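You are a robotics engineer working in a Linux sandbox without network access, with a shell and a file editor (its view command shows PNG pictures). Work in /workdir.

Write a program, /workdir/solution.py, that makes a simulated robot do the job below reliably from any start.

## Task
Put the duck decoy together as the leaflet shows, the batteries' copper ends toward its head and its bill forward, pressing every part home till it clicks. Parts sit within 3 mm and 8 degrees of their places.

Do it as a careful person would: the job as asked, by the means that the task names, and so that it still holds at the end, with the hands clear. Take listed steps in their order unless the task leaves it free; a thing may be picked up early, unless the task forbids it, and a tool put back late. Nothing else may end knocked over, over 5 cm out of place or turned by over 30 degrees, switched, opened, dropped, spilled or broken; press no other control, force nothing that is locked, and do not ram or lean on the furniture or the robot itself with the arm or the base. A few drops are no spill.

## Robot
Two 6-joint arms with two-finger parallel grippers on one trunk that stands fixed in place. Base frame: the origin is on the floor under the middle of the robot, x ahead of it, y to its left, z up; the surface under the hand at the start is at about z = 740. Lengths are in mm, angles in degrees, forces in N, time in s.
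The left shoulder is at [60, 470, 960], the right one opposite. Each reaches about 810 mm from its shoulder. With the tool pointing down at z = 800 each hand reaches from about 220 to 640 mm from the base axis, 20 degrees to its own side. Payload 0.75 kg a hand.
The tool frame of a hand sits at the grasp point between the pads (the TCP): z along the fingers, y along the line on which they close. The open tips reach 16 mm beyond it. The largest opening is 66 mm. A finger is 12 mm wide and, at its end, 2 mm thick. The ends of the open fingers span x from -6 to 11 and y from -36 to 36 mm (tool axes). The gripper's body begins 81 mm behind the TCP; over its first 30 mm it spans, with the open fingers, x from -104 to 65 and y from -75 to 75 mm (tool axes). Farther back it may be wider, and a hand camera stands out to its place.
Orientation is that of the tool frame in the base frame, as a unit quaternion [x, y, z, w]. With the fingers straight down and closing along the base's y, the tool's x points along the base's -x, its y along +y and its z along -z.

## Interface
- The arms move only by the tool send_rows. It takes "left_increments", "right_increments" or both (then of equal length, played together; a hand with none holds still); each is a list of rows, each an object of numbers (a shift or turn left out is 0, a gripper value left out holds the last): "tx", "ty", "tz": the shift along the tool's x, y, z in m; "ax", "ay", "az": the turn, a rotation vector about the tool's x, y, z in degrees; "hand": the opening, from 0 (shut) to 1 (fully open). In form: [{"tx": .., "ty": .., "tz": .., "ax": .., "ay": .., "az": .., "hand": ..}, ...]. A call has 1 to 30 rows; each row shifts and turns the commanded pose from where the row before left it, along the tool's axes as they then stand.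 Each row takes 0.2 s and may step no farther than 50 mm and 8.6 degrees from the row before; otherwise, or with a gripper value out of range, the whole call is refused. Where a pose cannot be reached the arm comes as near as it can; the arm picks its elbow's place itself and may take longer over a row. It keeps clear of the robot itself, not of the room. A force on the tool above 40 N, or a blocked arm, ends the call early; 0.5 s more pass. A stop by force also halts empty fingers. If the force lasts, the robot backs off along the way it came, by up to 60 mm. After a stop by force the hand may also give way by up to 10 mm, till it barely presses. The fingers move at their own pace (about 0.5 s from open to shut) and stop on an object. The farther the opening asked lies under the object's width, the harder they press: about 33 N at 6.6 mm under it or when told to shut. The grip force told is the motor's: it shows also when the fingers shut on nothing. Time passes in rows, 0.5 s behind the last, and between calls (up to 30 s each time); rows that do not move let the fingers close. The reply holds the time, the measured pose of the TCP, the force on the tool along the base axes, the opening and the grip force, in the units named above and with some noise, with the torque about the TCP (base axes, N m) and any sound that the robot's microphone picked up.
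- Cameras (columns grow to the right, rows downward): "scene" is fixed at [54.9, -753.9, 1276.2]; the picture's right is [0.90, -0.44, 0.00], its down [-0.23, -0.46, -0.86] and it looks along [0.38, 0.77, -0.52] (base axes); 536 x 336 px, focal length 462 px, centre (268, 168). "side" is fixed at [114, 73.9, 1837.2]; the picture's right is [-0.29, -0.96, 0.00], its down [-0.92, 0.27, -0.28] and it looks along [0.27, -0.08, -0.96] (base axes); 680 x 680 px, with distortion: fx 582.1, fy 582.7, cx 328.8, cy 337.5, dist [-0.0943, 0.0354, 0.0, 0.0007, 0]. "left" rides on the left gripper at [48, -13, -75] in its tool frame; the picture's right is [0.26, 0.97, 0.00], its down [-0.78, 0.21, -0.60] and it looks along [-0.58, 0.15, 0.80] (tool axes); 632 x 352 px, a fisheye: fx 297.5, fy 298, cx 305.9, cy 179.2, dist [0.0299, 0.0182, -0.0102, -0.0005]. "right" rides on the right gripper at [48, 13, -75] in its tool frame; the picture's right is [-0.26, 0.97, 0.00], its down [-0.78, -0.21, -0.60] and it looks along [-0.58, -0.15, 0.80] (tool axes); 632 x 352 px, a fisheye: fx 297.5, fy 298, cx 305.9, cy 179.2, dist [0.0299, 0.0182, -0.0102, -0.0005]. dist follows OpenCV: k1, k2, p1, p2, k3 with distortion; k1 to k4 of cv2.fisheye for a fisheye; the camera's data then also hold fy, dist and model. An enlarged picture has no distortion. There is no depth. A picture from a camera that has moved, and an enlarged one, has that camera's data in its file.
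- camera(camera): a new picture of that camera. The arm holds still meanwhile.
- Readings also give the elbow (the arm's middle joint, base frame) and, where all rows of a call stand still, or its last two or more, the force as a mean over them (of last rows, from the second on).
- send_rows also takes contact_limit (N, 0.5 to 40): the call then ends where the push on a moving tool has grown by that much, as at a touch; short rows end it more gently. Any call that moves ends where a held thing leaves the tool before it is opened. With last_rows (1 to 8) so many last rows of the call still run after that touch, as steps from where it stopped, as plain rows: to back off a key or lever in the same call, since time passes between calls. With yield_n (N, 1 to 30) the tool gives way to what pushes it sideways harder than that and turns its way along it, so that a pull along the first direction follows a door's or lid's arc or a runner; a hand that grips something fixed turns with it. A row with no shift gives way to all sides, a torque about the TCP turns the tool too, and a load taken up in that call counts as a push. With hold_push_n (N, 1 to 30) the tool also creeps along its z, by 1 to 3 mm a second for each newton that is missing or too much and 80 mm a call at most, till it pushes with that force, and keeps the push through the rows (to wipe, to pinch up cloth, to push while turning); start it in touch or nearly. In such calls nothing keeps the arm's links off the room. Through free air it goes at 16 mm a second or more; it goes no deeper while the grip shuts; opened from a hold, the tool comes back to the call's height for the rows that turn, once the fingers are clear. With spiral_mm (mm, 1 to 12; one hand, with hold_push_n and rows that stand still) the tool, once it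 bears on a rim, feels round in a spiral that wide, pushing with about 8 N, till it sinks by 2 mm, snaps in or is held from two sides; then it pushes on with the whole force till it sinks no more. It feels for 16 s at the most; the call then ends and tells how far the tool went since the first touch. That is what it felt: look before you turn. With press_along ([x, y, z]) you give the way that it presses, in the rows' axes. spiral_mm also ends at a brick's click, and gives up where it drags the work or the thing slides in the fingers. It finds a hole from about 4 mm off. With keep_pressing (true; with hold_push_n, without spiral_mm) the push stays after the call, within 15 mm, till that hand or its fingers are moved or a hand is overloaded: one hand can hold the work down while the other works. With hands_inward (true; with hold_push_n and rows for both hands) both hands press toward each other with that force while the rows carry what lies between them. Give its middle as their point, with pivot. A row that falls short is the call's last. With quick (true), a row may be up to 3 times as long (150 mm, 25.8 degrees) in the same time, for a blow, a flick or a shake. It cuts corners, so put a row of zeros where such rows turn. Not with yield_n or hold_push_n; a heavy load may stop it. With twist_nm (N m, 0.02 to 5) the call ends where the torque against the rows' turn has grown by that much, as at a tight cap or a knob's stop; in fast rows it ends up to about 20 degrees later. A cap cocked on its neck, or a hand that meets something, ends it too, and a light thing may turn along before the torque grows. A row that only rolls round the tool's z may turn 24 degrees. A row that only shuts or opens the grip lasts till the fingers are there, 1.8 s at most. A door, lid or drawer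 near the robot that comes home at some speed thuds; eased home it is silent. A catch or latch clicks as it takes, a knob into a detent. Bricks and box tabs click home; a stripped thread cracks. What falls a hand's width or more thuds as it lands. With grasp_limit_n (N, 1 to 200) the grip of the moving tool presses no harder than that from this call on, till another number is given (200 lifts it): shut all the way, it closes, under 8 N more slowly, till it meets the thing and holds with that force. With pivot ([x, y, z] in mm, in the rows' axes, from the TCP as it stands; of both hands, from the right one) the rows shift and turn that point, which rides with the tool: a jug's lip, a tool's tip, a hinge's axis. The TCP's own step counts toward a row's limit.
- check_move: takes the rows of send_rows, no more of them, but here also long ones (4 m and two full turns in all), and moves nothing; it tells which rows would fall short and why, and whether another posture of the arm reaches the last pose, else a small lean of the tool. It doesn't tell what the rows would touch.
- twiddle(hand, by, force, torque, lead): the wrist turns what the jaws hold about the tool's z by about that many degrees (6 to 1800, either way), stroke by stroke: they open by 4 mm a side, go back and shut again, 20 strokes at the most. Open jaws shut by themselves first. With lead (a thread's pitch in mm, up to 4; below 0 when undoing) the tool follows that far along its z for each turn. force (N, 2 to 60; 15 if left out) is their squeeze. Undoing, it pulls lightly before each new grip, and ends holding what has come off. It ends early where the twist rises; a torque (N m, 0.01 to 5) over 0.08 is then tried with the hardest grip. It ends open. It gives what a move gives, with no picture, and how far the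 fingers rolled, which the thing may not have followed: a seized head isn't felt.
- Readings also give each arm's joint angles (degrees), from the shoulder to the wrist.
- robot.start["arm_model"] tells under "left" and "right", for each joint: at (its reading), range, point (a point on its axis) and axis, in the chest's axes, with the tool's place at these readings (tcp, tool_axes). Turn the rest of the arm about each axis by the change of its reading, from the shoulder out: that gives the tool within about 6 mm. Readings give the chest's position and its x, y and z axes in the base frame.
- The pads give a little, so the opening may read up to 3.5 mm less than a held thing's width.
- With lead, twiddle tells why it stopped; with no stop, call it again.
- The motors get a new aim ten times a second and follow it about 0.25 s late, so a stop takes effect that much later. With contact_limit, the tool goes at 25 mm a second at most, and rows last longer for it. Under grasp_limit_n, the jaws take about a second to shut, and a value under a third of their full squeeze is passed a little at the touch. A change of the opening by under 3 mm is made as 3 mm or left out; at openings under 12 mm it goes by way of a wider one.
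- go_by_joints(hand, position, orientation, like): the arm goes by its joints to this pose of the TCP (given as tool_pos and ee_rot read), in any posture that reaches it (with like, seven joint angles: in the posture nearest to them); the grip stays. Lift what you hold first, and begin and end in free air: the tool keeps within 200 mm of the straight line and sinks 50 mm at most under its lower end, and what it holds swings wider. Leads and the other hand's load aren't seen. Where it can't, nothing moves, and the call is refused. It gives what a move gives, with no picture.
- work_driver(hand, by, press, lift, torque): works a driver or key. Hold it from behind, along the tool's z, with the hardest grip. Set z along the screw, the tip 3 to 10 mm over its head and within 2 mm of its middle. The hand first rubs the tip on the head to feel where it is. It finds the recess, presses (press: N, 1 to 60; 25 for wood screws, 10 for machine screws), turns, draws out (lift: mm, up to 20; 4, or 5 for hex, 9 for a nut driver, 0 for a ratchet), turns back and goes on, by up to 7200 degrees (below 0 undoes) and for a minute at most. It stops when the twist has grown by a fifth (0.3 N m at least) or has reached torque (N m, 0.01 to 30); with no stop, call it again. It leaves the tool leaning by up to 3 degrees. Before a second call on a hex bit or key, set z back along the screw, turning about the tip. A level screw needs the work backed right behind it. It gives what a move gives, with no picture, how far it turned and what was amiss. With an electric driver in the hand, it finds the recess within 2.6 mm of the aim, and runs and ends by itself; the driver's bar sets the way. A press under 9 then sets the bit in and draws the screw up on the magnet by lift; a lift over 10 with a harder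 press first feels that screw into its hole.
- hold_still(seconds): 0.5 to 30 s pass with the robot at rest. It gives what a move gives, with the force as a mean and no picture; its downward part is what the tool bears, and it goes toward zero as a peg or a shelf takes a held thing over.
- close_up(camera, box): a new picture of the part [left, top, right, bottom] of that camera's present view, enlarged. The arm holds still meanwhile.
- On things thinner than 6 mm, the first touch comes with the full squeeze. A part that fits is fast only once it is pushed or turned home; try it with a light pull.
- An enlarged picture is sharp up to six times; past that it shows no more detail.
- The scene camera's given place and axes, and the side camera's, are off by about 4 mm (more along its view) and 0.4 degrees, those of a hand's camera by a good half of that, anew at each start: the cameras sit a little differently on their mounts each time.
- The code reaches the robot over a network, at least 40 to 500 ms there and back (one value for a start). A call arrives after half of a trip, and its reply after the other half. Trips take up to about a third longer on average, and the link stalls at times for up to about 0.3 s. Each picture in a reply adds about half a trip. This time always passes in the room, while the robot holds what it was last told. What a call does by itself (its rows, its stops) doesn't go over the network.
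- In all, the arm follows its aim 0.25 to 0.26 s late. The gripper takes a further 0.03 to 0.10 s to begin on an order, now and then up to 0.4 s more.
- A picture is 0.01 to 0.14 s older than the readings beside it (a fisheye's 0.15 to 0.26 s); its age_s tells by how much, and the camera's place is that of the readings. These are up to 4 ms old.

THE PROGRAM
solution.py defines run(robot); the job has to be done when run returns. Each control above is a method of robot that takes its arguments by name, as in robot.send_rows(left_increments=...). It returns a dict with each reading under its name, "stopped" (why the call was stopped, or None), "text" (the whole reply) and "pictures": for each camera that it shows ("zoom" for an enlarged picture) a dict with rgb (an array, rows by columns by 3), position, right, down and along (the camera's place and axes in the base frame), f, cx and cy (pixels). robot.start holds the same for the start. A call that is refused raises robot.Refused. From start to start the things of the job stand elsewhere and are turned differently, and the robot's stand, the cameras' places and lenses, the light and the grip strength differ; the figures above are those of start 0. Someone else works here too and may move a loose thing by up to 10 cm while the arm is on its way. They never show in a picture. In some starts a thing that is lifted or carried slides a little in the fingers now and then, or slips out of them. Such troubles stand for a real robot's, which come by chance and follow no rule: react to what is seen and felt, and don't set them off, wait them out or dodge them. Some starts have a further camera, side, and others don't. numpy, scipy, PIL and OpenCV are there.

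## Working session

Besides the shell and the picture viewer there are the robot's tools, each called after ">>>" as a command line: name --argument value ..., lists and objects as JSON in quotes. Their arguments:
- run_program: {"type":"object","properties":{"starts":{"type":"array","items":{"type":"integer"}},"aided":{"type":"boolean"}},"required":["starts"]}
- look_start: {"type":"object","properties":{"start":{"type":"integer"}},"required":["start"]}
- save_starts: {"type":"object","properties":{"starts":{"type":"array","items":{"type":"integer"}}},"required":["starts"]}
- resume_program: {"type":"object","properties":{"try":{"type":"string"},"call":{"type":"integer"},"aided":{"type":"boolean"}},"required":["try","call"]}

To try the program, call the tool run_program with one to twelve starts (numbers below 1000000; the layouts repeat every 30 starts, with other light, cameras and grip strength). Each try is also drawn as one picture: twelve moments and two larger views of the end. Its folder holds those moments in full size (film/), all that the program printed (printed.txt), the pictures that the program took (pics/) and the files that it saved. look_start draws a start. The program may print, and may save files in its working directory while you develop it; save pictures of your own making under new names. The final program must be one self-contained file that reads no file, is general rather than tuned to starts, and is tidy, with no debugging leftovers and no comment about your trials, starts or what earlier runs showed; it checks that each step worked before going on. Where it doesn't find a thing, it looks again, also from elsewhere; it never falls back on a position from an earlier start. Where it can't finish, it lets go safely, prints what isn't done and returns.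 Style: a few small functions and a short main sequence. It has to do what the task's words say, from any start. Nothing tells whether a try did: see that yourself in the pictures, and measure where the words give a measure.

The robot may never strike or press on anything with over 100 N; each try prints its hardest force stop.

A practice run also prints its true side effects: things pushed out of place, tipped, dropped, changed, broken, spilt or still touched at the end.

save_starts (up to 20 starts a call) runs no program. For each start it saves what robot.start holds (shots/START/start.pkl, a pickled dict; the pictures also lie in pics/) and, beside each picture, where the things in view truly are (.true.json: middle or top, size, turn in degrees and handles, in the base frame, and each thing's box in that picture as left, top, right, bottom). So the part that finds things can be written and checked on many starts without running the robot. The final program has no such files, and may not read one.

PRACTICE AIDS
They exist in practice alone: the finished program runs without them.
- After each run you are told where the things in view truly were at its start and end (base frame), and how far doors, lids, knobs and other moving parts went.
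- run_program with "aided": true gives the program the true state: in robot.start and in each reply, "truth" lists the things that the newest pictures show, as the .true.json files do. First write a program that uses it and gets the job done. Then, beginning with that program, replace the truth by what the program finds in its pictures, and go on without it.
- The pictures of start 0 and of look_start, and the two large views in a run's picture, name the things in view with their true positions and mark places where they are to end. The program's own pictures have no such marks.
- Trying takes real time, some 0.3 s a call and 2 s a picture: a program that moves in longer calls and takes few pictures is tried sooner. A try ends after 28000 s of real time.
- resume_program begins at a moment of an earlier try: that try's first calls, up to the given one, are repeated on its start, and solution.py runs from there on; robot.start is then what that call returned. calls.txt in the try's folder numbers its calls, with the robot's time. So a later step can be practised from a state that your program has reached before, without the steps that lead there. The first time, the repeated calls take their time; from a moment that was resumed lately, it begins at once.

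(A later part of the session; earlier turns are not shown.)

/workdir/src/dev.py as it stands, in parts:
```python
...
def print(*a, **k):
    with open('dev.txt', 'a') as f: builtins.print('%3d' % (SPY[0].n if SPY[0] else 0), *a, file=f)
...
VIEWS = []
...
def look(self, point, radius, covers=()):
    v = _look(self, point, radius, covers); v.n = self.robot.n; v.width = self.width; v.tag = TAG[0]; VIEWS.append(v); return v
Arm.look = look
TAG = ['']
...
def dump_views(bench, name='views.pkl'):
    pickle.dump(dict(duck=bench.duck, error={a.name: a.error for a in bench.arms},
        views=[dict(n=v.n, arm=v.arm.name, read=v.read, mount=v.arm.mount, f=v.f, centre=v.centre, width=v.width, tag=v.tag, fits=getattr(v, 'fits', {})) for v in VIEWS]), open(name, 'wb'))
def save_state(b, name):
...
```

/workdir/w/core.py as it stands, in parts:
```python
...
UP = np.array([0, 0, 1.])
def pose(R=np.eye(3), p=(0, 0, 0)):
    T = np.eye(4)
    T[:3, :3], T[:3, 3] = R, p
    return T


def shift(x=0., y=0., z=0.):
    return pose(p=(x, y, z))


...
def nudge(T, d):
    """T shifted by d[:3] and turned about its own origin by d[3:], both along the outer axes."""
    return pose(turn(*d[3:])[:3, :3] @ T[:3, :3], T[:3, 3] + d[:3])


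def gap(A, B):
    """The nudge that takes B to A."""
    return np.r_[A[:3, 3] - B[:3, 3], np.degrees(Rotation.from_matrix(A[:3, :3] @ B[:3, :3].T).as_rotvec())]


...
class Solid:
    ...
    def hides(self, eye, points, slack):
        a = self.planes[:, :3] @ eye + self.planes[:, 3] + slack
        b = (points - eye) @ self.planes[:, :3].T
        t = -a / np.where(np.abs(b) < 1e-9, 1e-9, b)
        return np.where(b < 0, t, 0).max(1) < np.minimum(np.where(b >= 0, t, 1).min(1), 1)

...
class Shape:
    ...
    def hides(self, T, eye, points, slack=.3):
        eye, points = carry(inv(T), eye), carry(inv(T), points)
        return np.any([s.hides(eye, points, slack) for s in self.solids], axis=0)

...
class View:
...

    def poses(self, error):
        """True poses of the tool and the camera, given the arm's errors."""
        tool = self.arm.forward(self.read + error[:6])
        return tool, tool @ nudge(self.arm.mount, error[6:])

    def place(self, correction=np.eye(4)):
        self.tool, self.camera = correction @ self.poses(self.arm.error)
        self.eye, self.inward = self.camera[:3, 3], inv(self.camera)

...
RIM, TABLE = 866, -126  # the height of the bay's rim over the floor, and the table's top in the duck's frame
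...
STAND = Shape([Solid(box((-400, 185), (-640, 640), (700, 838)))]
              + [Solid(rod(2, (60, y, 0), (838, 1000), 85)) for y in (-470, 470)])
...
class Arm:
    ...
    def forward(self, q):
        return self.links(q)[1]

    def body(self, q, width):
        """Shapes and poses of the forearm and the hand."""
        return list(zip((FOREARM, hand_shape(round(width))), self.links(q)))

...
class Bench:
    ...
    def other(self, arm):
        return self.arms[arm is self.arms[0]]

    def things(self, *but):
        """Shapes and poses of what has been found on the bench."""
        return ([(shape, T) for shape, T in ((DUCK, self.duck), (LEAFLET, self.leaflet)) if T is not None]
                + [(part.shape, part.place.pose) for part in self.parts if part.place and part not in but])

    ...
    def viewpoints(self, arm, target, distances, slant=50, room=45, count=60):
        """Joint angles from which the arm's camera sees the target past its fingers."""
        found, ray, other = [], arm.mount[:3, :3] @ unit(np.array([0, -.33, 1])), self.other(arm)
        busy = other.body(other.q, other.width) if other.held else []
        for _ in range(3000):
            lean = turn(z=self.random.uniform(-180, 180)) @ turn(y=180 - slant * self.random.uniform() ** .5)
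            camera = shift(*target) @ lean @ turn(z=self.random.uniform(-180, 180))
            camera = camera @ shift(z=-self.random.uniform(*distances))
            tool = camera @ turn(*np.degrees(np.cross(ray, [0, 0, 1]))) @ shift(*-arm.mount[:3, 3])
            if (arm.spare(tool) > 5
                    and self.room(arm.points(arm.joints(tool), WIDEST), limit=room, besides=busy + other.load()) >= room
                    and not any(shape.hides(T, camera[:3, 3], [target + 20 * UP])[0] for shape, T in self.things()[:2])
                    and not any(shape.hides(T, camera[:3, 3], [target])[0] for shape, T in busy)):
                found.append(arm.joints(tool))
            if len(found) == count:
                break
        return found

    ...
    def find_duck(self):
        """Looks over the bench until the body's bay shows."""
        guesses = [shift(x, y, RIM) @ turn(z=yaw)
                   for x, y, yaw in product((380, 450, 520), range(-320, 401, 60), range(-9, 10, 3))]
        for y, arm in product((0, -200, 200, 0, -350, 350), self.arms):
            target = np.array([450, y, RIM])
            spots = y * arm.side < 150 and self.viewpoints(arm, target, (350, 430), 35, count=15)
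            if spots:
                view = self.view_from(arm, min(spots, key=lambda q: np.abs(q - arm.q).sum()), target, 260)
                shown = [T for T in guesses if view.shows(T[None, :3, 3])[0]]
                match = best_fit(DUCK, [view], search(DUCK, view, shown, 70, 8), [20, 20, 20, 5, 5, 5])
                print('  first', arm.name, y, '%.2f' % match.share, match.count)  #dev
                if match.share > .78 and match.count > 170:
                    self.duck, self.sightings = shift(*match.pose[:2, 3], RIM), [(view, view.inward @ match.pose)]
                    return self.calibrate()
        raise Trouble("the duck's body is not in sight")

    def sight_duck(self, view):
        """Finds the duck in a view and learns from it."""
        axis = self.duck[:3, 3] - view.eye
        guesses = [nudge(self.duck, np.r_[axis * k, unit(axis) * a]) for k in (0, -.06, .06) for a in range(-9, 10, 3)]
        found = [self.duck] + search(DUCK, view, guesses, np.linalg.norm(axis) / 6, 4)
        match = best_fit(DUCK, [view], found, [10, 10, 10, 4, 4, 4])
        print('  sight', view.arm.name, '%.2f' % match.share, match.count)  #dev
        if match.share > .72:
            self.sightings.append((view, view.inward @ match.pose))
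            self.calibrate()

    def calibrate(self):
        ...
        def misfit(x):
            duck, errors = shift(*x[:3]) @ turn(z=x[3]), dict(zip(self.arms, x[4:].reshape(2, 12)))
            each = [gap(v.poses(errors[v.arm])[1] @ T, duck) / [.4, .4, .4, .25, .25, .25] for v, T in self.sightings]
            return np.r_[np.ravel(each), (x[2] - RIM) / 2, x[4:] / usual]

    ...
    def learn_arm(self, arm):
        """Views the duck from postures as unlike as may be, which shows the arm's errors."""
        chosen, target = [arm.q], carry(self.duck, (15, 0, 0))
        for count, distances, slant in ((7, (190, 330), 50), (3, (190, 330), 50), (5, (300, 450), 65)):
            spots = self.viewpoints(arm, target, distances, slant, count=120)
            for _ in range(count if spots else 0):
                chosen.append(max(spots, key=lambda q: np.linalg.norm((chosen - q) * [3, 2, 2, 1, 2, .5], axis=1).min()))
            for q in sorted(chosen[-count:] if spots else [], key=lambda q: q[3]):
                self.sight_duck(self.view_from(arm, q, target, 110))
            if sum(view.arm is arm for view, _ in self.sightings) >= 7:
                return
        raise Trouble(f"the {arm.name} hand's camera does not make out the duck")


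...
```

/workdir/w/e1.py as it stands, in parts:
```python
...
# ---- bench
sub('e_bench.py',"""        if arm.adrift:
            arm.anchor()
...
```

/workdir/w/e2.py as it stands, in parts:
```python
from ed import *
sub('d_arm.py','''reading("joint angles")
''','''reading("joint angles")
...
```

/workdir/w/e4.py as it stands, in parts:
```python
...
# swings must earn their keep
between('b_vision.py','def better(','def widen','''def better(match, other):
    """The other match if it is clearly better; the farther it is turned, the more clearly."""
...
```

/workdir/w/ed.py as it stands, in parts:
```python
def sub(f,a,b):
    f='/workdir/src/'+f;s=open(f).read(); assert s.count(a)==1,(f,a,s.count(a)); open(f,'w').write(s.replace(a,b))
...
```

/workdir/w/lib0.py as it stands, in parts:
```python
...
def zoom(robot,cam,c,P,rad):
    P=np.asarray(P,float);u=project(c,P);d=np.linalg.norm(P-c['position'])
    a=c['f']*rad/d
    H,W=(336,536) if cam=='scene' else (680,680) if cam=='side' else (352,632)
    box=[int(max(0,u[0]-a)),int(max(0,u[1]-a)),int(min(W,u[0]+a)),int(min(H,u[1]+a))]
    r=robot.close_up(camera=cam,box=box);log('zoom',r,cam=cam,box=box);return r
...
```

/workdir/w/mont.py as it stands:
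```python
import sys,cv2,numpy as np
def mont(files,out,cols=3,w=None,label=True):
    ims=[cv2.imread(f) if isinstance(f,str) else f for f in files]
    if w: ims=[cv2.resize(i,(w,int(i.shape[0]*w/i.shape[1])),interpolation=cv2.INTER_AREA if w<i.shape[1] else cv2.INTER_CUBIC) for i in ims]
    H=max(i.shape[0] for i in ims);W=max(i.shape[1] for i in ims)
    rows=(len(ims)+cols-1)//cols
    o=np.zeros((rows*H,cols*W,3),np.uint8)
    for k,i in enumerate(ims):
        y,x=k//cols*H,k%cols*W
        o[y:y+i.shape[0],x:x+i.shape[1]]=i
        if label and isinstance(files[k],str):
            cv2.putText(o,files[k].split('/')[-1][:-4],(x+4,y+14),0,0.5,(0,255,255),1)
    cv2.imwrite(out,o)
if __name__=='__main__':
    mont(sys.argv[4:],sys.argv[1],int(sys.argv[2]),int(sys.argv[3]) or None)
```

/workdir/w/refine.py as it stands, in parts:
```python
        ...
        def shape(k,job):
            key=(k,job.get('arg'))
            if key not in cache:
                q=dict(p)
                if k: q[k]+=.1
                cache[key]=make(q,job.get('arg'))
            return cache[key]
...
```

```bash
cd /workdir/src; cat i_handle.py
```

```text
# ---------------------------------------------------------------- taking and fitting the parts

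def look_again(bench, arm, part, place):
    """The part's pose from where the hand is now, or None if it is not about at that place."""
    shape, other = part.shape, bench.other(arm)
    view = arm.look(carry(place.pose, shape.middle), shape.radius + 25, bench.things(part) + other.body(other.q, other.width))
    if other.held:
        match = best_fit(shape, [view], [place.pose] + search(shape, view, [place.pose], 6), [2] * 6, (12, 8, 4, 3))
    else:
        span = 10 if place.mouth else 2
        guesses = [nudge(place.pose, np.r_[0, 0, 0, place.out * 6 * k]) for k in range(-span, span + 1)]
        guesses = [place.pose] + search(shape, view, guesses, 25, span, level=True)
        match = best_fit(shape, [view], guesses, np.r_[4, 4, 2, 3 + 3 * np.abs(place.out)])
    match = widen(shape, [view], place.pose, match)
    print('  look', part.name, gap(match.pose, place.pose), '%.2f' % match.share, match.count)  #dev
    return by_label(shape, [view], match.pose) if match.share > .55 else None


def swings(tool, grip):
    """The poses that a held part takes as it swings between the pads."""
    return [tool @ turn(y=angle) @ grip for angle in range(-48, 49, 8)]


def look_in_hand(arm, sure=False):
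    """Finds how the part sits in the fingers, where it may have slid; gives the view."""
    part, grip = arm.held
    if arm.empty:
        raise Trouble(f"the {part.name} slipped out of the fingers")
    view = arm.look(arm.tool[:3, 3], 75)
    T, axes = by_label(part.shape, [view], arm.tool @ grip), arm.tool[:3, :3]
    grip = inv(arm.tool) @ T
    match = fit(part.shape, [view], T, [.3] * 6 if sure else [2, 1, 2, 3, 4, 3], (4, 3) if sure else (12, 8, 4, 3), axes)
    guesses = [T] + search(part.shape, view, swings(arm.tool, grip), 12)
    slid = best_fit(part.shape, [view], guesses, [4, 1, 4, 2, 6, 2], (12, 8, 4, 3), axes)
    print('  in hand', gap(inv(arm.tool) @ match.pose, grip), '%.2f' % match.share, match.count, 'slid', slid.count and gap(inv(arm.tool) @ slid.pose, grip), '%.2f' % slid.share, slid.count)  #dev
    match = widen(part.shape, [view], T, better(match, slid))
    arm.held = part, inv(arm.tool) @ (match.pose if match.share > .55 else T)
    return view


def reach_for(bench, part, arm, grasp, place):
    """Brings the hand to the part by a last look at it, and gives the part's pose.

    Where the part is sure to be, in a hand or in its seat, the hand goes on even if the look does not make it out.
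    """
    giver, q = bench.other(bench.use(arm)), arm.joints(place.pose @ grasp.tool)
    wider = [play for play in (12, 16)
             if bench.room(arm.points(q, grasp.width + play), part, besides=giver.body(giver.q, giver.width)) > 3]
    arm.grip(grasp.width and grasp.width + max([PLAY] + wider))
    bench.travel(arm, arm.joints(place.pose @ grasp.tool @ shift(z=-BACK)))
    seen = look_again(bench, arm, part, place)
    if seen is None and not giver.held and grasp.width:
        part.place, part.lost_at = None, place.pose[:3, 3]
        raise Trouble(f"the {part.name} is no longer where it was")
    seen = place.pose if seen is None else seen
    part.place, T = part.place and place._replace(pose=seen), seen @ grasp.tool
    if np.any(apart(T, place.pose @ grasp.tool) > [8, 12]) or arm.spare(T) < 0:
        giver.held = giver.held and (part, inv(giver.tool) @ seen)
        raise Trouble(f"the {part.name} is not as it was seen before")
    arm.settle(T @ shift(z=-18), T[:3, 2], 1.5)
    arm.straight(T, 9)
    print('  at grasp', gap(arm.tool, T), arm.force)  #dev
    return seen


def back_off(arm):
    """Draws the hand back, at first gently; fingers that have got stuck are opened wider."""
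    start = arm.tool
    for _ in range(3):
        arm.straight(start @ shift(z=-9), 9)
        print('     back', gap(inv(start) @ arm.tool, np.eye(4))[:3])  #dev
        if apart(arm.tool, start)[0] > 3:
            break
        arm.grip(arm.width + PLAY)
    arm.straight(start @ shift(z=-BACK))


def close_on(part, arm, grasp, seen):
    """Shuts the fingers on the part at this pose."""
    arm.grip(0)
    print('  width', arm.width, grasp.width, gap(arm.tool, seen @ grasp.tool), arm.force)  #dev
    if not max(grasp.width - 6, EMPTY) < arm.width < grasp.width + 5:
        arm.grip(grasp.width + PLAY)
        back_off(arm)
        raise Trouble(f"the fingers missed the {part.name}")
    off = gap(inv(arm.tool) @ seen @ grasp.tool, np.eye(4)) * [1, 0, 1, 0, 1, 0]
    arm.held, arm.clicked, part.firm = (part, nudge(grasp.lean, off) @ inv(grasp.tool)), False, grasp.firm


def lift(arm):
    """Takes the held part out of its place."""
    part = arm.held[0]
    if part.place:
        place, part.place = part.place, None
        arm.straight(shift(*place.out * place.clear) @ arm.tool if place.clear else arm.tool @ shift(z=-BACK))


def let_go(arm):
    arm.held = None
    before = arm.tool  #dev
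    arm.grip(arm.width + PLAY + 1)
    print('     opened', gap(arm.tool, before)[:3])  #dev
    back_off(arm)


def take(bench, part, arm, grasp, place):
    """Takes the part up from where it lies."""
    close_on(part, arm, grasp, reach_for(bench, part, arm, grasp, place))
    lift(arm)
    look_in_hand(arm)


def hand_over(bench, part, arm, grasp, place):
    """Takes the part out of the other hand."""
    giver = bench.use(bench.other(arm))
    bench.travel(giver, giver.joints(place.pose @ inv(giver.held[1])))
    look_in_hand(giver)
    place = Place(giver.tool @ giver.held[1])
    if between_hands(hold_of(giver), grasp) < 1 or arm.spare(place.pose @ grasp.tool @ shift(z=-BACK)) < 0:
        raise Trouble(f"the {part.name} has slid in the fingers")
    close_on(part, arm, grasp, reach_for(bench, part, arm, grasp, place))
    let_go(giver)
    look_in_hand(arm)


def take_aim(bench, arm, place):
    """Finds how the held part stands over its seat, in views from both hands that show the duck with it."""
    part, own = arm.held[0], look_in_hand(arm, True)
    target, side = place.pose[:3, 3] + place.out * place.clear / 2, np.array([0, arm.side, 0])
    second = bench.view_of(target, 85, (170, 250), toward=side) or bench.view_of(target, 85, (250, 420), toward=side)
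    views, tool = [second, own] if second else [own], arm.tool
    for view in views:
        hand = arm.body(arm.q, arm.width) * (view is second)
        view.covers = bench.things()[2:] + hand + arm.load()
        duck = fit(DUCK, [view], bench.duck, [1.5, 1.5, 1, .2, .2, .3], (10, 5, 3))
        print('  duck', gap(duck.pose, bench.duck), '%.2f' % duck.share, duck.count)  #dev
        view.covers = bench.things() + hand
        view.place(bench.duck @ inv(duck.pose) if duck.share > .6 and duck.count > 40 else np.eye(4))
    T = own.tool @ arm.held[1]
    if second:
        near = best_fit(part.shape, views, [T] + search(part.shape, second, [T], 8), [2, 2, 2, 3, 3, 3], (12, 8, 4, 3))
        swung = search(part.shape, second, swings(own.tool, arm.held[1]), 12)
        match = widen(part.shape, views, T, better(near, best_fit(part.shape, views, swung, [4] * 6, (12, 8, 4, 3))))
        print('  second', gap(match.pose, T), len(views), '%.2f' % match.share, match.count)  #dev
        T = match.pose if match.share > .5 else T
    arm.held = part, inv(tool) @ T
    bench.use(arm)


def press(arm, grip, place, limit):
    """Pushes a part into its seat harder and harder till it clicks, and then eases off."""
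    start = pose(place.pose[:3, :3], (arm.tool @ grip)[:3, 3])

    def push(force):
        T = shift(*place.out * (gap(arm.tool @ grip, start)[:3] @ place.out)) @ start
        stopped = arm.lean(T @ inv(grip), T[:3, 3], -force * place.out)
        print('    press', force, gap(arm.tool @ grip, place.pose), 'F', arm.force, arm.width, arm.clicked)  #dev
        return stopped

    for force in range(8, limit + 1, 6):
        if push(force):
            return
        if arm.clicked or gap(arm.tool @ grip, place.pose)[:3] @ place.out < -7:
            break
    push(0.)


def poking(bench, part):
    """The best step for pressing the part home with the shut fingers."""
    steps = [step_at(bench, part, *hand, part.place) for hand in product(bench.arms, part.pokes)]
    return min((step for step in steps if step.arm), key=lambda step: step.cost + step.grasp.risk, default=NO_STEP)


def poke(bench, part, arm, grasp, place):
    """Presses a part that lies in its seat home with the shut fingers."""
    print(' poke', arm.name, (place.pose @ grasp.tool)[:3, 2])  #dev
    arm.clicked = False
    seen = reach_for(bench, part, arm, grasp, place)
    if not arm.clicked:
        press(arm, inv(arm.tool) @ seen, place._replace(pose=seen), 50)
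    part.home = arm.clicked
    back_off(arm)


def insert(bench, part, arm, grasp, place):
    """Puts the held part into its seat and presses it home."""
    def tool(height):
        return shift(*place.out * height) @ place.pose @ inv(arm.held[1])

    def within(height):
        way = (arm.tool @ arm.held[1] - place.pose)[:3, 3]
        return arm.clicked or way @ place.out < height and np.linalg.norm(np.cross(way, place.out)) < 6

    bench.travel(bench.use(arm), arm.joints(tool(place.clear)))
    take_aim(bench, arm, place)
    if arm.spare(tool(0)) < 0 or bench.room(arm.points(arm.joints(tool(0)), arm.width)) < -1.5:
        raise Trouble(f"the {part.name} has slid in the fingers")
    arm.settle(tool(place.mouth + 4), place.out, 1.)
    print('  above', gap(arm.tool, tool(place.mouth + 4)), 'F', arm.force)  #dev
    part.place, inside = place, place.mouth - 3.5
    for depth in np.linspace(place.mouth - 6, -2.5, place.mouth // 6 + 1):
        arm.straight(tool(depth), 5)
        print('  in %.0f' % depth, gap(arm.tool, tool(depth)), 'F', arm.force, arm.width, arm.clicked)  #dev
        if arm.clicked or not within(inside):
            break
    for _ in range(2):
        if within(place.mouth + 3) and not within(inside) and part.shape is not BATTERY:  # a battery would tip
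            arm.feel(-place.out, 8)
            print('  felt', gap(arm.tool, tool(0)), 'F', arm.force, arm.width, arm.clicked)  #dev
    if within(inside) and not arm.clicked:
        press(arm, arm.held[1], place, 20 if poking(bench, part).arm else 44)
    if not within(min(inside, 9)):
        raise Trouble(f"the {part.name} caught on its way in")
    leave(bench, part, arm)


def leave(bench, part, arm):
    """Lets go of a part in its seat; if it has not clicked yet, presses it from above."""
    part.place, part.home = part.place._replace(pose=arm.tool @ arm.held[1]), arm.clicked
    let_go(arm)
    part.home = arm.clicked
    step = NO_STEP if part.home else poking(bench, part)
    if step.arm:
        poke(bench, part, *step[1:])
    if not part.home:
        raise Trouble(f"the {part.name} has not clicked")


def set_down(bench, arm):
    """Lays what the hand holds on a free part of the table."""
    part, grip = arm.held
    skin = carry(grip, part.shape.skin())
    for x, y, yaw, heading, slant in bench.random.uniform([-130, -380, 0, 0, 0], [90, 380, 360, 360, 90], (3000, 5)):
        T = bench.duck @ shift(x, y) @ turn(z=heading) @ turn(y=180 - slant) @ turn(z=yaw)
        T = shift(z=bench.table + 2 - carry(T, skin)[:, 2].min()) @ T
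        above = shift(z=BACK) @ T
        if (arm.spare(np.array([T, above, T @ shift(z=-BACK)])).min() > 5 and carry(T @ grip, part.shape.middle)[2] < bench.table + 26
                and bench.room(np.r_[carry(shift(z=15) @ T, skin), arm.points(arm.joints(T), arm.width + PLAY) + 13 * UP]) > 14):
            bench.travel(bench.use(arm), arm.joints(above))
            arm.straight(T, 9)
            break
    lose(arm)


def lose(arm):
    """Opens the hand; where its part lies then has to be seen."""
    arm.held[0].place, arm.held[0].lost_at = None, arm.tool[:3, 3]
    let_go(arm)


def recover(bench, part):
    """Gets the hands free after a step that went wrong."""
    for arm in bench.arms:
        if arm.held and arm.empty:
            lose(arm)
        elif arm.held and arm.clicked:
            leave(bench, part, arm)
        elif arm.held:
            lift(arm)
        elif bench.clearance(arm, arm.q) < 8:
            back_off(arm)


def advance(bench, part):
    """Does the next step on the part's way to its seat."""
    holder = next((arm for arm in bench.arms if arm.held), None)
    if not (holder or part.place or find_again(bench, part)):
        raise GiveUp(f"the {part.name} is not in sight")
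    steps = plan(bench, part) or plan(bench, part, 1) or part.misses and plan(bench, part, 3)
    if steps:
        print(part.name, '%.0f' % bench.cost, 'held' * bool(holder), ' '.join('%s%d%s' % (s.arm.name[0].upper(), s.grasp.width, np.round(s.place.pose @ s.grasp.tool, 1)[:3, 2]) for s in steps), steps[0].place.pose[:3, 3])  #dev
        action = insert if len(steps) == 1 else hand_over if holder else take
        action(bench, part, *steps[0][1:])
    elif holder:
        set_down(bench, holder)
    else:
        part.place, part.lost_at = None, part.place.pose[:3, 3]
        raise Trouble(f"no hand can take the {part.name} from where it seems to lie")


def install(bench, part):
    save_state(bench, 's%d' % bench.parts.index(part))  #dev
    for _ in range(24):
        attempt(bench, recover, bench, part)
        if part.home:
            look_again(bench, next(arm for arm in bench.arms if arm.q[0] > -25), part, seat_of(bench, part))  #dev
            return
        part.misses += not attempt(bench, advance, bench, part)
    raise GiveUp(f"the {part.name} does not go home")
```

```bash
cd /workdir; ls runs/032_start11; tail -30 runs/032_start11/dev.txt | cut -c1-220; tail -5 runs/032_start11/printed.txt; tail -5 runs/032_start11/calls.txt | cut -c1-200
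```

```text
calls.txt
dev.txt
film
film.png
pics
printed.txt
s0.pkl
s1.pkl
s2.pkl
solution.py
273     near [-181.5   45.3 -119.8  119.2   13.6 -122.3] 0.99 0.96 106
276     near [-167.9   53.1 -113.3   83.9   38.9   39.2] 0.03 0.00 80
279   on duck [   4.9    2.9  -10.4   22.8 -136.4 -114.1] 0.61 0.43 23
282   survey [-116.1  -65.9] left
285   survey [-115.9   62.1] left
285   blob receiver [-180.    42.2 -112. ] 0.87 0.76 38
288     near [-180.8   45.9 -119.4  120.1   13.1 -120.3] 0.99 0.96 106
291     near [-166.2   20.5 -113.7    0.4    0.4   12.8] 0.04 0.02 70
294   survey [-84.1 -73.9] left
297   survey [-39.9 106. ] left
297   blob receiver [-176.    42.2 -112. ] 1.00 0.94 35
300     near [-179.8   46.2 -114.5  120.7   13.7 -119.6] 0.84 0.76 145
303     near [-178.1   44.6 -113.2   13.  -121.9 -120.4] 0.19 0.06 95
306   survey [-52.1 -73.9] left
312   survey [  47.6 -318.1] right
317   survey [ 12.4 374. ] left
320   survey [-100.2 -205.9] right
325   on duck [ 48.8  15.5   4.8 -33.7 102.2 142.9] 0.64 0.57 22
328   survey [-116.1  -65.9] left
331   survey [-115.9   66.1] left
331   blob receiver [-184.    42.2 -112. ] 0.96 0.85 26
334     near [-177.4   47.2 -114.  -178.9  -19.    -0. ] 0.20 0.07 95
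337   survey [-84.1 -61.9] left
340   survey [-67.9 106.1] left
340   blob receiver [-187.9   54.2 -112. ] 0.75 0.54 16
343     near [-178.8   45.7 -121.1  -10.3   88.3   10.8] 0.64 0.51 146
346   survey [ 24.3 286. ] left
351   survey [  43.7 -286.1] right
354   survey [-100.2 -185.9] right
359   survey [-95.9  66.1] left
355 897.8 s go_by_joints
356 902.6 s send_rows
357 903.6 s go_by_joints
358 907.2 s send_rows
359 907.5 s close_up
```

```bash
cd /workdir; cat w/lg.sh; for s in 0 1 13 6 7 11; do echo == $s; grep -E "DROP|on duck" runs/032_start$s/dev.txt | cut -c1-200 | head -14; done
```

```text
#!/bin/bash
# lg.sh try from to
awk -v a=$2 -v b=$3 '$1+0>=a && $1+0<=b && $1 ~ /^[0-9]+$/' /workdir/runs/$1/dev.txt | grep -v -E "${4:-settle}" | sed -E 's/ +/ /g; s/stopped in row [0-9]+ \((left|right) hand\): //; s/\[ /[/g' | cut -c1-${W:-150}
== 0
125 DROP battery [  0.4 -19.6  79.2   0.    0.2  -0.3]
134   on duck [-54.8   6.6  16.4  10.  -10.7 -89.6] 0.65 0.57 106
153   on duck [ 41.   -1.1  -8.8 -16.3 -12.9  -3.5] 0.59 0.55 95
195   on duck [-54.8   0.9  13.7  21.1   5.5 -91.8] 0.70 0.67 109
202   on duck [-55.1   5.9  19.8   1.5   0.7 -89.7] 0.66 0.57 100
228   on duck [-53.8   0.3   1.9   1.5  21.7 -89.2] 0.83 0.75 71
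235   on duck [-57.4   1.2   0.4   2.   16.6 -84.9] 0.70 0.65 86
242   on duck [-55.7   1.6  -4.9  17.7  -5.5 -91. ] 0.70 0.67 120
260   on duck [-58.3  -0.4   6.7  13.1  12.1 -90.3] 0.68 0.64 102
283   on duck [-59.  -24.8 -22.8  10.4 -12.5  87.3] 0.89 0.68 37
326   on duck [-58.    0.9 -13.6  12.4  -4.3 -89.9] 0.86 0.80 77
351   on duck [-55.6  -2.2   4.5   5.1  28.5 -88.5] 0.64 0.51 86
374   on duck [ 42.   -1.9 -12.8   1.8 -12.5  -6.1] 0.66 0.60 92
414   on duck [-57.4   1.3 -13.8  14.8  -2.6 -90.1] 0.77 0.69 65
== 1
177 DROP battery [ -13.8   -3.    60.9 -179.7    0.3    0.6]
186   on duck [-18.8  -1.7 -23.1 -23.1  10.9  48.8] 0.68 0.59 77
201   on duck [-55.8 -10.4 -24.4   4.3  33.3 -86.2] 0.76 0.58 51
228   on duck [16.6 47.2  4.3  2.3  0.3 -0.4] 0.81 0.43 16
341   on duck [   4.8   22.4  -16.4    1.9   -4.9 -130.2] 0.59 0.50 44
== 13
133 DROP battery [ 24.3 -21.6  72.3 179.9  -0.1  -0.1]
142   on duck [-43.9   9.8  22.5  -3.7 -10.7 -88. ] 0.71 0.65 51
165   on duck [ 48.7  11.8   1.8  36.   25.3 -75. ] 0.80 0.64 20
200   on duck [-65.   60.7 -17.9  -3.   -1.  -90.1] 0.80 0.39 15
324   on duck [ 33.1   6.1  -2.1  -6.2  18.8 -50.9] 0.63 0.57 59
== 6
201 DROP battery [-29.6  -6.3  50.6 179.4  -1.7   1.6]
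210   on duck [ 38.1 -12.7   8.6  21.8 -10.2   8.2] 0.81 0.41 36
229   on duck [  -8.1    6.6   -7.1   38.1   -5.2 -149.2] 0.73 0.61 88
344   on duck [  -1.2    5.4    4.9   -2.3 -177.6   12.7] 0.87 0.84 339
== 7
247 DROP hatch [-45.4  -1.6  68.9   0.1   0.2  -0.1]
258   on duck [-44.3 -13.1   2.1   7.5   0.5  -3.6] 0.98 0.95 600
321 DROP head [114.2  -6.9  61.8  -0.4   0.   -0.1]
332   on duck [ 137.4   44.3   38.9    1.4  110.  -136.4] 0.59 0.42 54
355   on duck [ 125.5  -97.9   55.6  -23.9 -132.1 -116. ] 0.59 0.44 128
394   on duck [  89.8    0.9   11.3  -13.9 -106.9 -141.7] 0.50 0.41 70
525   on duck [113.1 -20.8   2.5 -67.8  27.1 -17.2] 0.42 0.33 89
== 11
237 DROP receiver [-98.3 -13.   72.7  -0.1   0.4   0.1]
246   on duck [   4.1    1.5  -15.8   -5.4  -94.8 -149.4] 0.78 0.70 32
279   on duck [   4.9    2.9  -10.4   22.8 -136.4 -114.1] 0.61 0.43 23
325   on duck [ 48.8  15.5   4.8 -33.7 102.2 142.9] 0.64 0.57 22
```

```bash
cd /workdir; free -g; cat w/sv.py | head -40; ls runs/032_start11/pics | tail -5; grep -n "^2[4-7]" runs/032_start11/dev.txt | cut -c1-160 | tail -22
```

```text
               total        used        free      shared  buff/cache   available
Mem:               3           0           3           0           0           3
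Swap:              0           0           0
from dv import *
import sys,core
from mont import mont
ims=[]
cols,w=int(sys.argv[1]),int(sys.argv[2])
for a in sys.argv[3:]:
    if '_' in a: V,duck=views(a);run=a;continue
    raw=a.endswith('r');n=int(a.rstrip('r'));v=min(V,key=lambda v:abs(v.n-n))
    im=draw(v,[] if raw else [(getattr(core,k),v.camera@T) for k,(T,sc) in getattr(v,'fits',{}).items() if sc>0],scale=w/v.rgb.shape[1])
    cv2.putText(im,'%s %d'%(run,v.n),(4,14),0,.5,(0,255,255),1);ims.append(im)
mont(ims,'/workdir/w/a.png',cols)
400_zoom.png
403_zoom.json
403_zoom.png
408_zoom.json
408_zoom.png
144:240 dropped on purpose
145:241      opened [-0.2 -0.   0.2]
146:242      back [ 0.1  0.3 -9.2]
147:246   on duck [   4.1    1.5  -15.8   -5.4  -94.8 -149.4] 0.78 0.70 32
148:249   survey [-116.1  -65.9] left
149:249   blob receiver [-183.9   50.2 -112. ] 0.94 0.80 16
150:252     near [-179.5   47.4 -116.9  122.5   20.2 -123.5] 1.00 0.98 107
151:255     near [-155.    45.7 -113.9  -48.9 -173.    -0.2] 0.01 0.00 83
152:258   survey [-111.9   66.1] left
153:261   survey [-40.1 -82. ] left
154:261   blob receiver [-180.    38.2 -112. ] 1.00 0.93 30
155:264     near [-180.3   45.2 -119.1  120.4   15.3 -123.9] 0.98 0.95 106
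156:267     near [-159.7   48.6 -114.  -169.5  -60.5   -0. ] 0.06 -0.00 94
157:270   survey [-35.9 102. ] left
158:270   blob receiver [-176.    42.2 -112. ] 0.88 0.76 49
159:273     near [-181.5   45.3 -119.8  119.2   13.6 -122.3] 0.99 0.96 106
160:276     near [-167.9   53.1 -113.3   83.9   38.9   39.2] 0.03 0.00 80
161:279   on duck [   4.9    2.9  -10.4   22.8 -136.4 -114.1] 0.61 0.43 23
```

```bash
cd /workdir; cat w/dv.py | head -40; ls runs/032_start11/pics/*.png | wc -l; python3 - <<'E'
import glob,cv2
fs=sorted(glob.glob('/workdir/runs/032_start11/pics/*zoom.png'))
print(len(fs),[ (f[-12:-9],cv2.imread(f).shape) for f in fs[-32:]])
E
```

```text
from core import *
import pickle,glob,json
np.set_printoptions(precision=2,suppress=True,linewidth=220)
START=pickle.load(open('/workdir/shots/0/start.pkl','rb'))
class R:
    start=START
    hold_still=camera=staticmethod(lambda **k:START)
def views(run,name='views.pkl'):
    run='/workdir/runs/'+run;D=pickle.load(open(run+'/'+name,'rb'));arms={h:Arm(R,h) for h in('left','right')};F=sorted(glob.glob(run+'/pics/*zoom.png'));out=[]
    for h in arms: arms[h].error=D['error'][h]
    for d,f in zip(D['views'],F[-len(D['views']):]):
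        v=View.__new__(View);v.__dict__.update(d);v.arm=arms[d['arm']];v.covers=[];v.file=f
        v.rgb=cv2.imread(f)[:,:,::-1].copy();v.image=np.sqrt(np.float32(v.rgb)+10);v.fingers=finger_shape(round(d['width']));v.arm.mount=d['mount'];v.place();out.append(v)
    return out,D['duck']
def draw(v,items,scale=1.,gamma=.7,crop=None,dots=True):
    im=cv2.resize((255*(v.rgb[:,:,::-1]/255)**gamma).astype(np.uint8),None,fx=scale,fy=scale,interpolation=cv2.INTER_CUBIC)
    for shape,T in items:
        X,n,tint=shape.edges(v,T)
        if not len(X): continue
        u=v.pixels(carry(T,X));at,s=v.crossings(u,n,tint,4);ok=(s*np.exp(-.5*(at/.9)**2)).max(1)>.15
        for p,o in zip(u,ok): cv2.circle(im,tuple(((p+.5)*scale*16-8).astype(int).tolist()),16,(0,255,0) if o else (255,0,255),-1,cv2.LINE_AA,4)
    if crop is not None: x0,y0,x1,y1=(np.array(crop)*scale).astype(int);im=im[y0:y1,x0:x1]
    return im
87
81 [('297', (632, 632, 3)), ('301', (632, 632, 3)), ('304', (632, 632, 3)), ('307', (632, 632, 3)), ('310', (632, 632, 3)), ('313', (632, 632, 3)), ('317', (632, 632, 3)), ('320', (632, 632, 3)), ('323', (632, 632, 3)), ('326', (632, 632, 3)), ('330', (632, 632, 3)), ('333', (632, 632, 3)), ('336', (632, 632, 3)), ('339', (632, 632, 3)), ('342', (632, 632, 3)), ('346', (632, 632, 3)), ('349', (632, 632, 3)), ('352', (632, 632, 3)), ('358', (632, 632, 3)), ('364', (632, 632, 3)), ('367', (632, 632, 3)), ('372', (632, 632, 3)), ('375', (632, 632, 3)), ('379', (632, 632, 3)), ('382', (632, 632, 3)), ('385', (632, 632, 3)), ('388', (632, 632, 3)), ('391', (632, 632, 3)), ('394', (632, 632, 3)), ('400', (632, 632, 3)), ('403', (632, 632, 3)), ('408', (632, 632, 3))]
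```

```bash
cd /workdir; python3 - <<'E'
import glob,cv2,numpy as np
fs=[f'/workdir/runs/032_start11/pics/{n}_zoom.png' for n in (297,301,304,313,317,408)]
ims=[cv2.resize(cv2.imread(f),(400,400)) for f in fs]
cv2.imwrite('w/a.png',np.vstack([np.hstack(ims[:3]),np.hstack(ims[3:])]))
E
```

```text
(no output)
```

View /workdir/w/a.png

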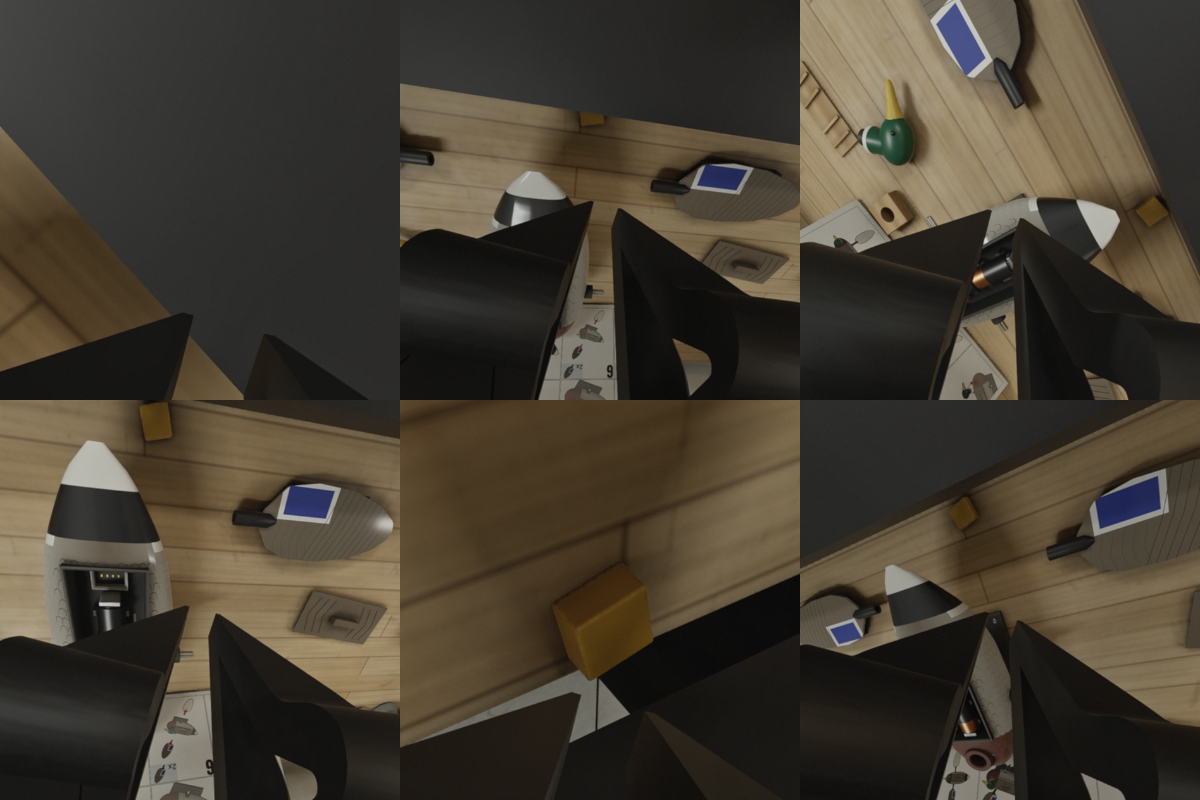

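```bash
cd /workdir; W=170 w/lg.sh 032_start6 326 420 | head -70
```

```text
326 look receiver [0.1 -1. 0.4 0.4 -1.2 -0.3] 0.99 191
326 STATE s3 call 326 time 731.0 real 702
326 hatch 2 L47[-0. 0. -1.] L47[0. 0. -1.] [492.4 319.8 745.3]
330 look hatch [-1.8 -0.6 -2.7 -0.1 0.1 0.2] 0.98 698
333 at grasp [-0.6 0.2 -0.7 -0. -0.1 0.1] [0.8 -0.6 0.2]
334 width 46.7 47 [-0.8 0.4 -1.1 0. 0. -0.2] [-1.1 0.4 5.1]
336 in hand [-0.4 -1. -1.7 0.1 -0.4 0.3] 0.96 516 slid [-0.4 -1. -1.7 0.1 -0.4 0.3] 0.96 516
336 hatch 1 held L48[0. 0. -1.] [434.6 90.3 865.3]
338 ** None the held thing left the tool; the comman []
338 the left arm was stopped: the held thing left the tool; the commanded pose is now the measured one
339 opened [0.2 0.4 0.5]
340 back [-2.1 1.7 -21.7]
344 on duck [-1.2 5.4 4.9 -2.3 -177.6 12.7] 0.87 0.84 339
344 hatch 22 L60[-0. -0.1 -1. ] R47[-0.2 0.8 -0.6] R47[0. 0.7 -0.7] [433.3 95.8 870.2]
348 look hatch [6.8 -0.4 6.5 6.6 -3.1 1.2] 0.88 597
350 at grasp [-0.3 -0.1 -0.6 -0.1 -0.1 -0.1] [-0.3 -0.6 0.5]
351 width 0.0 60 [-1.1 0.6 -2.1 0.3 -0.1 0.1] [-0.1 0.9 1. ]
353 back [0.1 -0. -7. ]
354 the fingers missed the hatch
354 hatch 22 L60[0. -0. -1.] R47[-0.3 0.9 -0. ] R47[0. 0.7 -0.7] [440.1 95.4 876.7]
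358 look hatch [-15.3 -6.3 -0.7 1.9 1.1 -0.5] 0.83 417
358 the hatch is not as it was seen before
358 hatch 24 L60[-0. 0. -1.] R47[-0.2 1. 0.1] R47[0. 0.5 -0.9] [424.7 89.1 876. ]
362 wide [11.9 2.4 1.3 -3.1 -6.2 1.4] 0.85 483 False
362 look hatch [12.5 2.2 0.6 -0.1 -0.3 0. ] 0.78 468
362 the hatch is not as it was seen before
362 hatch 22 L60[0. 0. -1.] R47[-0.1 0.9 -0.5] R47[0. 0.7 -0.7] [437.2 91.3 876.7]
366 wide [-0.7 0.6 -5.9 -0.7 -2.2 0.3] 0.78 447 False
366 look hatch [-1.2 -0.2 -3.1 -0.9 -3. 0.8] 0.76 451
368 at grasp [-0.1 -0. 0.3 -0. 0. 0.2] [0.3 -0.3 0.6]
369 width 0.0 60 [-0.1 0.7 -1.1 0.2 -0.1 0.2] [-0.4 2. 0.8]
371 back [-0.1 -0.8 -7.8]
372 the fingers missed the hatch
372 hatch 25 L60[0.1 -0. -1. ] R47[0.1 0.8 -0.6] R47[0. 0.7 -0.7] [436. 91.1 873.6]
376 wide [0.8 0.8 -4.3 -0.3 0.2 -0.1] 0.71 463 False
376 look hatch [0.9 0.8 -4.1 -0.2 0. -0.1] 0.70 463
378 at grasp [0.2 0.3 -0.7 0.2 -0.2 -0.2] [0.5 -0.6 1.1]
379 width 0.0 60 [0.1 1.1 -2.9 0.2 0.1 -0.3] [-2.9 2.7 -0.3]
381 back [0.2 -0.8 -8.5]
382 the fingers missed the hatch
382 hatch 24 L60[0.1 -0. -1. ] R47[-0.3 0.9 -0.3] R47[0. 0.5 -0.9] [436.9 91.9 869.6]
386 wide [-13.6 -2.9 3.4 -0.1 0.5 -1.5] 0.78 426 False
386 look hatch [-9.8 -2.4 1.2 0.9 3.1 -0.8] 0.76 419
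386 the hatch is not as it was seen before
386 hatch 27 L60[0. 0. -1.] R47[-0.2 0.9 -0.3] R47[0. 0.5 -0.9] [427.1 89.6 870.7]
390 wide [1.5 -0.9 -1.6 -0.5 2.7 -0.3] 0.68 456 False
390 look hatch [0.3 -2. 1.8 -0. 4.6 -0. ] 0.75 461
392 at grasp [1.1 -0.7 1.8 -0.3 -0.4 0.1] [-0.3 -0.4 1.9]
393 width 0.0 60 [0.1 -1.6 -0.3 -0.4 0.1 -0.2] [-1.8 1.7 0. ]
395 back [1.5 1.1 -6.1]
396 the fingers missed the hatch
396 hatch 34 L60[-0.1 0. -1. ] R47[-0.5 0.9 -0.1] R47[0. 0.7 -0.7] [427.4 87.5 872.5]
400 wide [3.7 -0.2 2.1 0.2 1.3 -0.2] 0.67 563 False
400 look hatch [3.7 -0. 1.9 -0. 1.2 -0. ] 0.64 561
402 at grasp [0.1 -1. -0.3 -0.1 -0.2 -0.1] [1.2 -0.4 1.2]
403 width 0.0 60 [-0.2 -1.8 -1.7 0.1 -0. -0.1] [0. 1.3 -0.3]
405 back [-0.4 1.4 -6.7]
406 the fingers missed the hatch
406 hatch 31 L60[-0.1 -0. -1. ] R47[-0.2 0.8 -0.6] R47[0. 0.7 -0.7] [431.1 87.5 874.5]
410 wide [5.1 3.7 -5.6 -3.5 -9.1 0.7] 0.80 406 True
410 look hatch [5.1 3.7 -5.6 -3.5 -9.1 0.7] 0.80 406
412 at grasp [-0.6 -0. 1.4 -0.3 -0.2 -0.2] [0. 0.3 2.5]
413 width 0.0 60 [-0.6 0.8 0.5 -0.1 -0.2 -0.2] [0.4 -0.3 1.4]
415 back [-0.9 -0.7 -7. ]
416 the fingers missed the hatch
416 hatch 32 L60[0.1 -0.1 -1. ] R47[-0.2 1. 0.2] R47[0. 0.5 -0.9] [436.2 91.3 868.9]
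420 look hatch [-5.7 -1. 2.5 3.5 3.3 -0.7] 0.82 469
```

```bash
cd /workdir; cat runs/032_start*/dev.txt | grep -E " opened" | sed -E 's/.*opened//' | tr -d '[]' | awk '{d=sqrt($1*$1+$2*$2+$3*$3); if(d>1.5) print d, $0}' | sort -n | tail; echo; for s in 0 1 3 4 6 7 11 13; do grep -E " back " runs/032_start$s/dev.txt | tr -d '[]' | awk -v s=$s '{if($5>-5) print s, $0}'; done; python3 w/sm.py 032 | grep -E "start(3|4) " | cut -c300-1400
```

```text
3.86782  -2.6 -0.6  2.8
4.30929  -0.2 -0.2 -4.3
4.3795   0.6 -1.9 -3.9
4.43847  -0.7  3.6  2.5
4.9689   4.4  0.2 -2.3
5.13517  -2.   1.1  4.6
5.51634  -0.9 -1.9 -5.1
5.73585   1.6 -1.5  5.3
5.9279  -1.1  1.2  5.7
6.0959   2.  -2.  -5.4

4  98      back -5.2  4.3 -4.2
4 373      back -4.   0.3 -4.5
377 TL15 I f [408 wing caught on its way in] I f [435 wing has not clicked] TL15 [440 wing is not as it was seen before] TL15 I snap>44 f  | s6:466 TR15 HL4 HR15 I f snap>8  | calls 536 real 1308 s robot 1208.1
I f [355 hatch caught on its way in] I snap>14  | s4:375 TR15 [381 head is not as it was seen before] TR35 HL35 I f poke snap>20  | s5:450 TL15 I f snap>8  | s6:481 TR15 [487 wing is not as it was seen before] TR15 HL4 HR15 I snap>14  | calls 552 real 1296 s robot 1198.9
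```

```bash
cd /workdir; grep -l "held thing left" runs/0{2[0-9],3[0-2]}_start*/dev.txt | while read f; do echo $(dirname $f | xargs basename) $(grep -E "held thing left.*\[\]" $f | awk '{print $1}' | tr '\n' ' '); done; cd w; python3 sv.py 4 300 032_start6 344 348 358 362 366 376 386 420
```

```text
025_start2 195
026_start10 254 287
026_start12 75 136
026_start15 87
026_start6 88
028_start2 77
028_start5 80 198
028_start8 89
029_start10 99
029_start9 482
032_start0 601
032_start6 338
```

View /workdir/w/a.png

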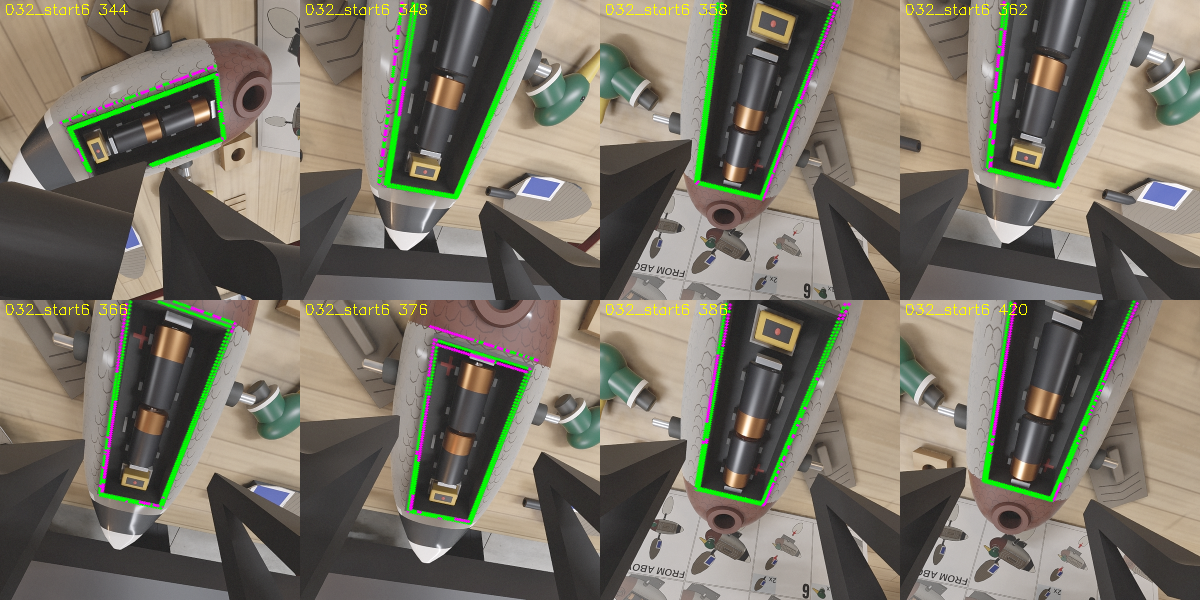

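```bash
cd /workdir/w; cat ed.py; cat t33.py; cat > e6.py <<'E'
from ed import *
# lighter sightings
sub('b_vision.py','''    def poses(self, error):
        """True poses of the tool and the camera, given the arm's errors."""
        tool = self.arm.forward(self.read + error[:6])
        return tool, tool @ nudge(self.arm.mount, error[6:])

    def place(self, correction=np.eye(4)):
        self.tool, self.camera = correction @ self.poses(self.arm.error)
''','''    def place(self, correction=np.eye(4)):
        self.tool, self.camera = correction @ self.arm.sight_line(self.read, self.arm.error)
''')
sub('d_arm.py','''    def body(self, q, width):''','''    def sight_line(self, read, error):
        """True poses of the tool and the camera at these joint readings, given the arm's errors."""
        tool = self.forward(read + error[:6])
        return tool, tool @ nudge(self.mount, error[6:])

    def body(self, q, width):''')
sub('e_bench.py','''self.duck, self.sightings = shift(*match.pose[:2, 3], RIM), [(view, view.inward @ match.pose)]''',
'''self.duck = shift(*match.pose[:2, 3], RIM)
                    self.sightings = [(arm, view.read, view.inward @ match.pose)]''')
sub('e_bench.py','self.sightings.append((view, view.inward @ match.pose))','self.sightings.append((view.arm, view.read, view.inward @ match.pose))')
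sub('e_bench.py','''            each = [gap(v.poses(errors[v.arm])[1] @ T, duck) / [.4, .4, .4, .25, .25, .25] for v, T in self.sightings]
            return np.r_[np.ravel(each), (x[2] - RIM) / 2, x[4:] / usual]''','''            each = [gap(arm.sight_line(read, errors[arm])[1] @ T, duck) for arm, read, T in self.sightings]
            return np.r_[np.ravel(each / np.repeat([.4, .25], 3)), (x[2] - RIM) / 2, x[4:] / usual]''')
sub('e_bench.py','if sum(view.arm is arm for view, _ in self.sightings) >= 7:','if sum(seer is arm for seer, _, _ in self.sightings) >= 7:')
sub('e_bench.py','''        busy = other.body(other.q, other.width) if other.held else []
''','''        busy = other.body(other.q, other.width) if other.held else []
        screens = [(shape, T, target + 20 * UP) for shape, T in self.things()[:2]]
        screens += [(shape, T, target) for shape, T in busy + [(STAND, np.eye(4))]]
''')
sub('e_bench.py','''                    and not any(shape.hides(T, camera[:3, 3], [target + 20 * UP])[0] for shape, T in self.things()[:2])
                    and not any(shape.hides(T, camera[:3, 3], [target])[0] for shape, T in busy)):''','''                    and not any(shape.hides(T, camera[:3, 3], [point])[0] for shape, T, point in screens)):''')
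sub('dev.py',"v.tag = TAG[0]; VIEWS.append(v); return v","v.tag = TAG[0]; v.fits = {}\n    VIEWS.append(dict(n=v.n, arm=v.arm.name, read=v.read, mount=v.arm.mount, f=v.f, centre=v.centre, width=v.width, tag=v.tag, fits=v.fits)); return v")
sub('dev.py',"views=[dict(n=v.n, arm=v.arm.name, read=v.read, mount=v.arm.mount, f=v.f, centre=v.centre, width=v.width, tag=v.tag, fits=getattr(v, 'fits', {})) for v in VIEWS])","views=VIEWS)")
E
python3 e6.py; grep -n "\.poses(" ../src/*.py *.py | grep -v core.py | head
```

```text
def sub(f,a,b):
    f='/workdir/src/'+f;s=open(f).read(); assert s.count(a)==1,(f,a,s.count(a)); open(f,'w').write(s.replace(a,b))
def between(f,a,z,b):
    """replace from a up to (not including) z"""
    f='/workdir/src/'+f;s=open(f).read(); assert s.count(a)==1,(f,a,s.count(a)); i=s.index(a); k=s.index(z,i+len(a)) if z else len(s); open(f,'w').write(s[:i]+b+s[k:])
from dv import *
from mont import mont
import sys,time
run,k=sys.argv[1],int(sys.argv[2]);V,duck=views(run);b=Bench(R,all_parts());b.duck=duck
D=pickle.load(open(f'/workdir/runs/{run}/s{k}.pkl','rb'));b.leaflet=D['leaflet']
for p,d in zip(b.parts,D['parts']): p.place=d['place'] and Place(*d['place'][:4])
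p=b.parts[k];ims=[]
for n in map(int,sys.argv[3:]):
    p.place=None;v=min(V,key=lambda v:abs(v.n-n));b.view_of=lambda *a,**k:v;t=time.time()
    ok=search_duck(b,p);print(v.n,ok,time.time()-t,np.linalg.norm(v.eye-duck[:3,3]))
    ims.append(draw(v,[(p.shape,p.place.pose)] if ok else [],scale=440/v.rgb.shape[1]))
    if ok:
        t=time.time();s=plan(b,p) or plan(b,p,1) or plan(b,p,3);print([(x.arm.name,x.grasp.width,round(x.cost)) for x in s],time.time()-t)
mont(ims,'a.png',3)
e1.py:69:        self.tool, self.camera = self.poses(self.arm.error)
e1.py:71:        self.tool, self.camera = correction @ self.poses(self.arm.error)
e6.py:9:        self.tool, self.camera = correction @ self.poses(self.arm.error)
e6.py:23:sub('e_bench.py','''            each = [gap(v.poses(errors[v.arm])[1] @ T, duck) / [.4, .4, .4, .25, .25, .25] for v, T in self.sightings]
```

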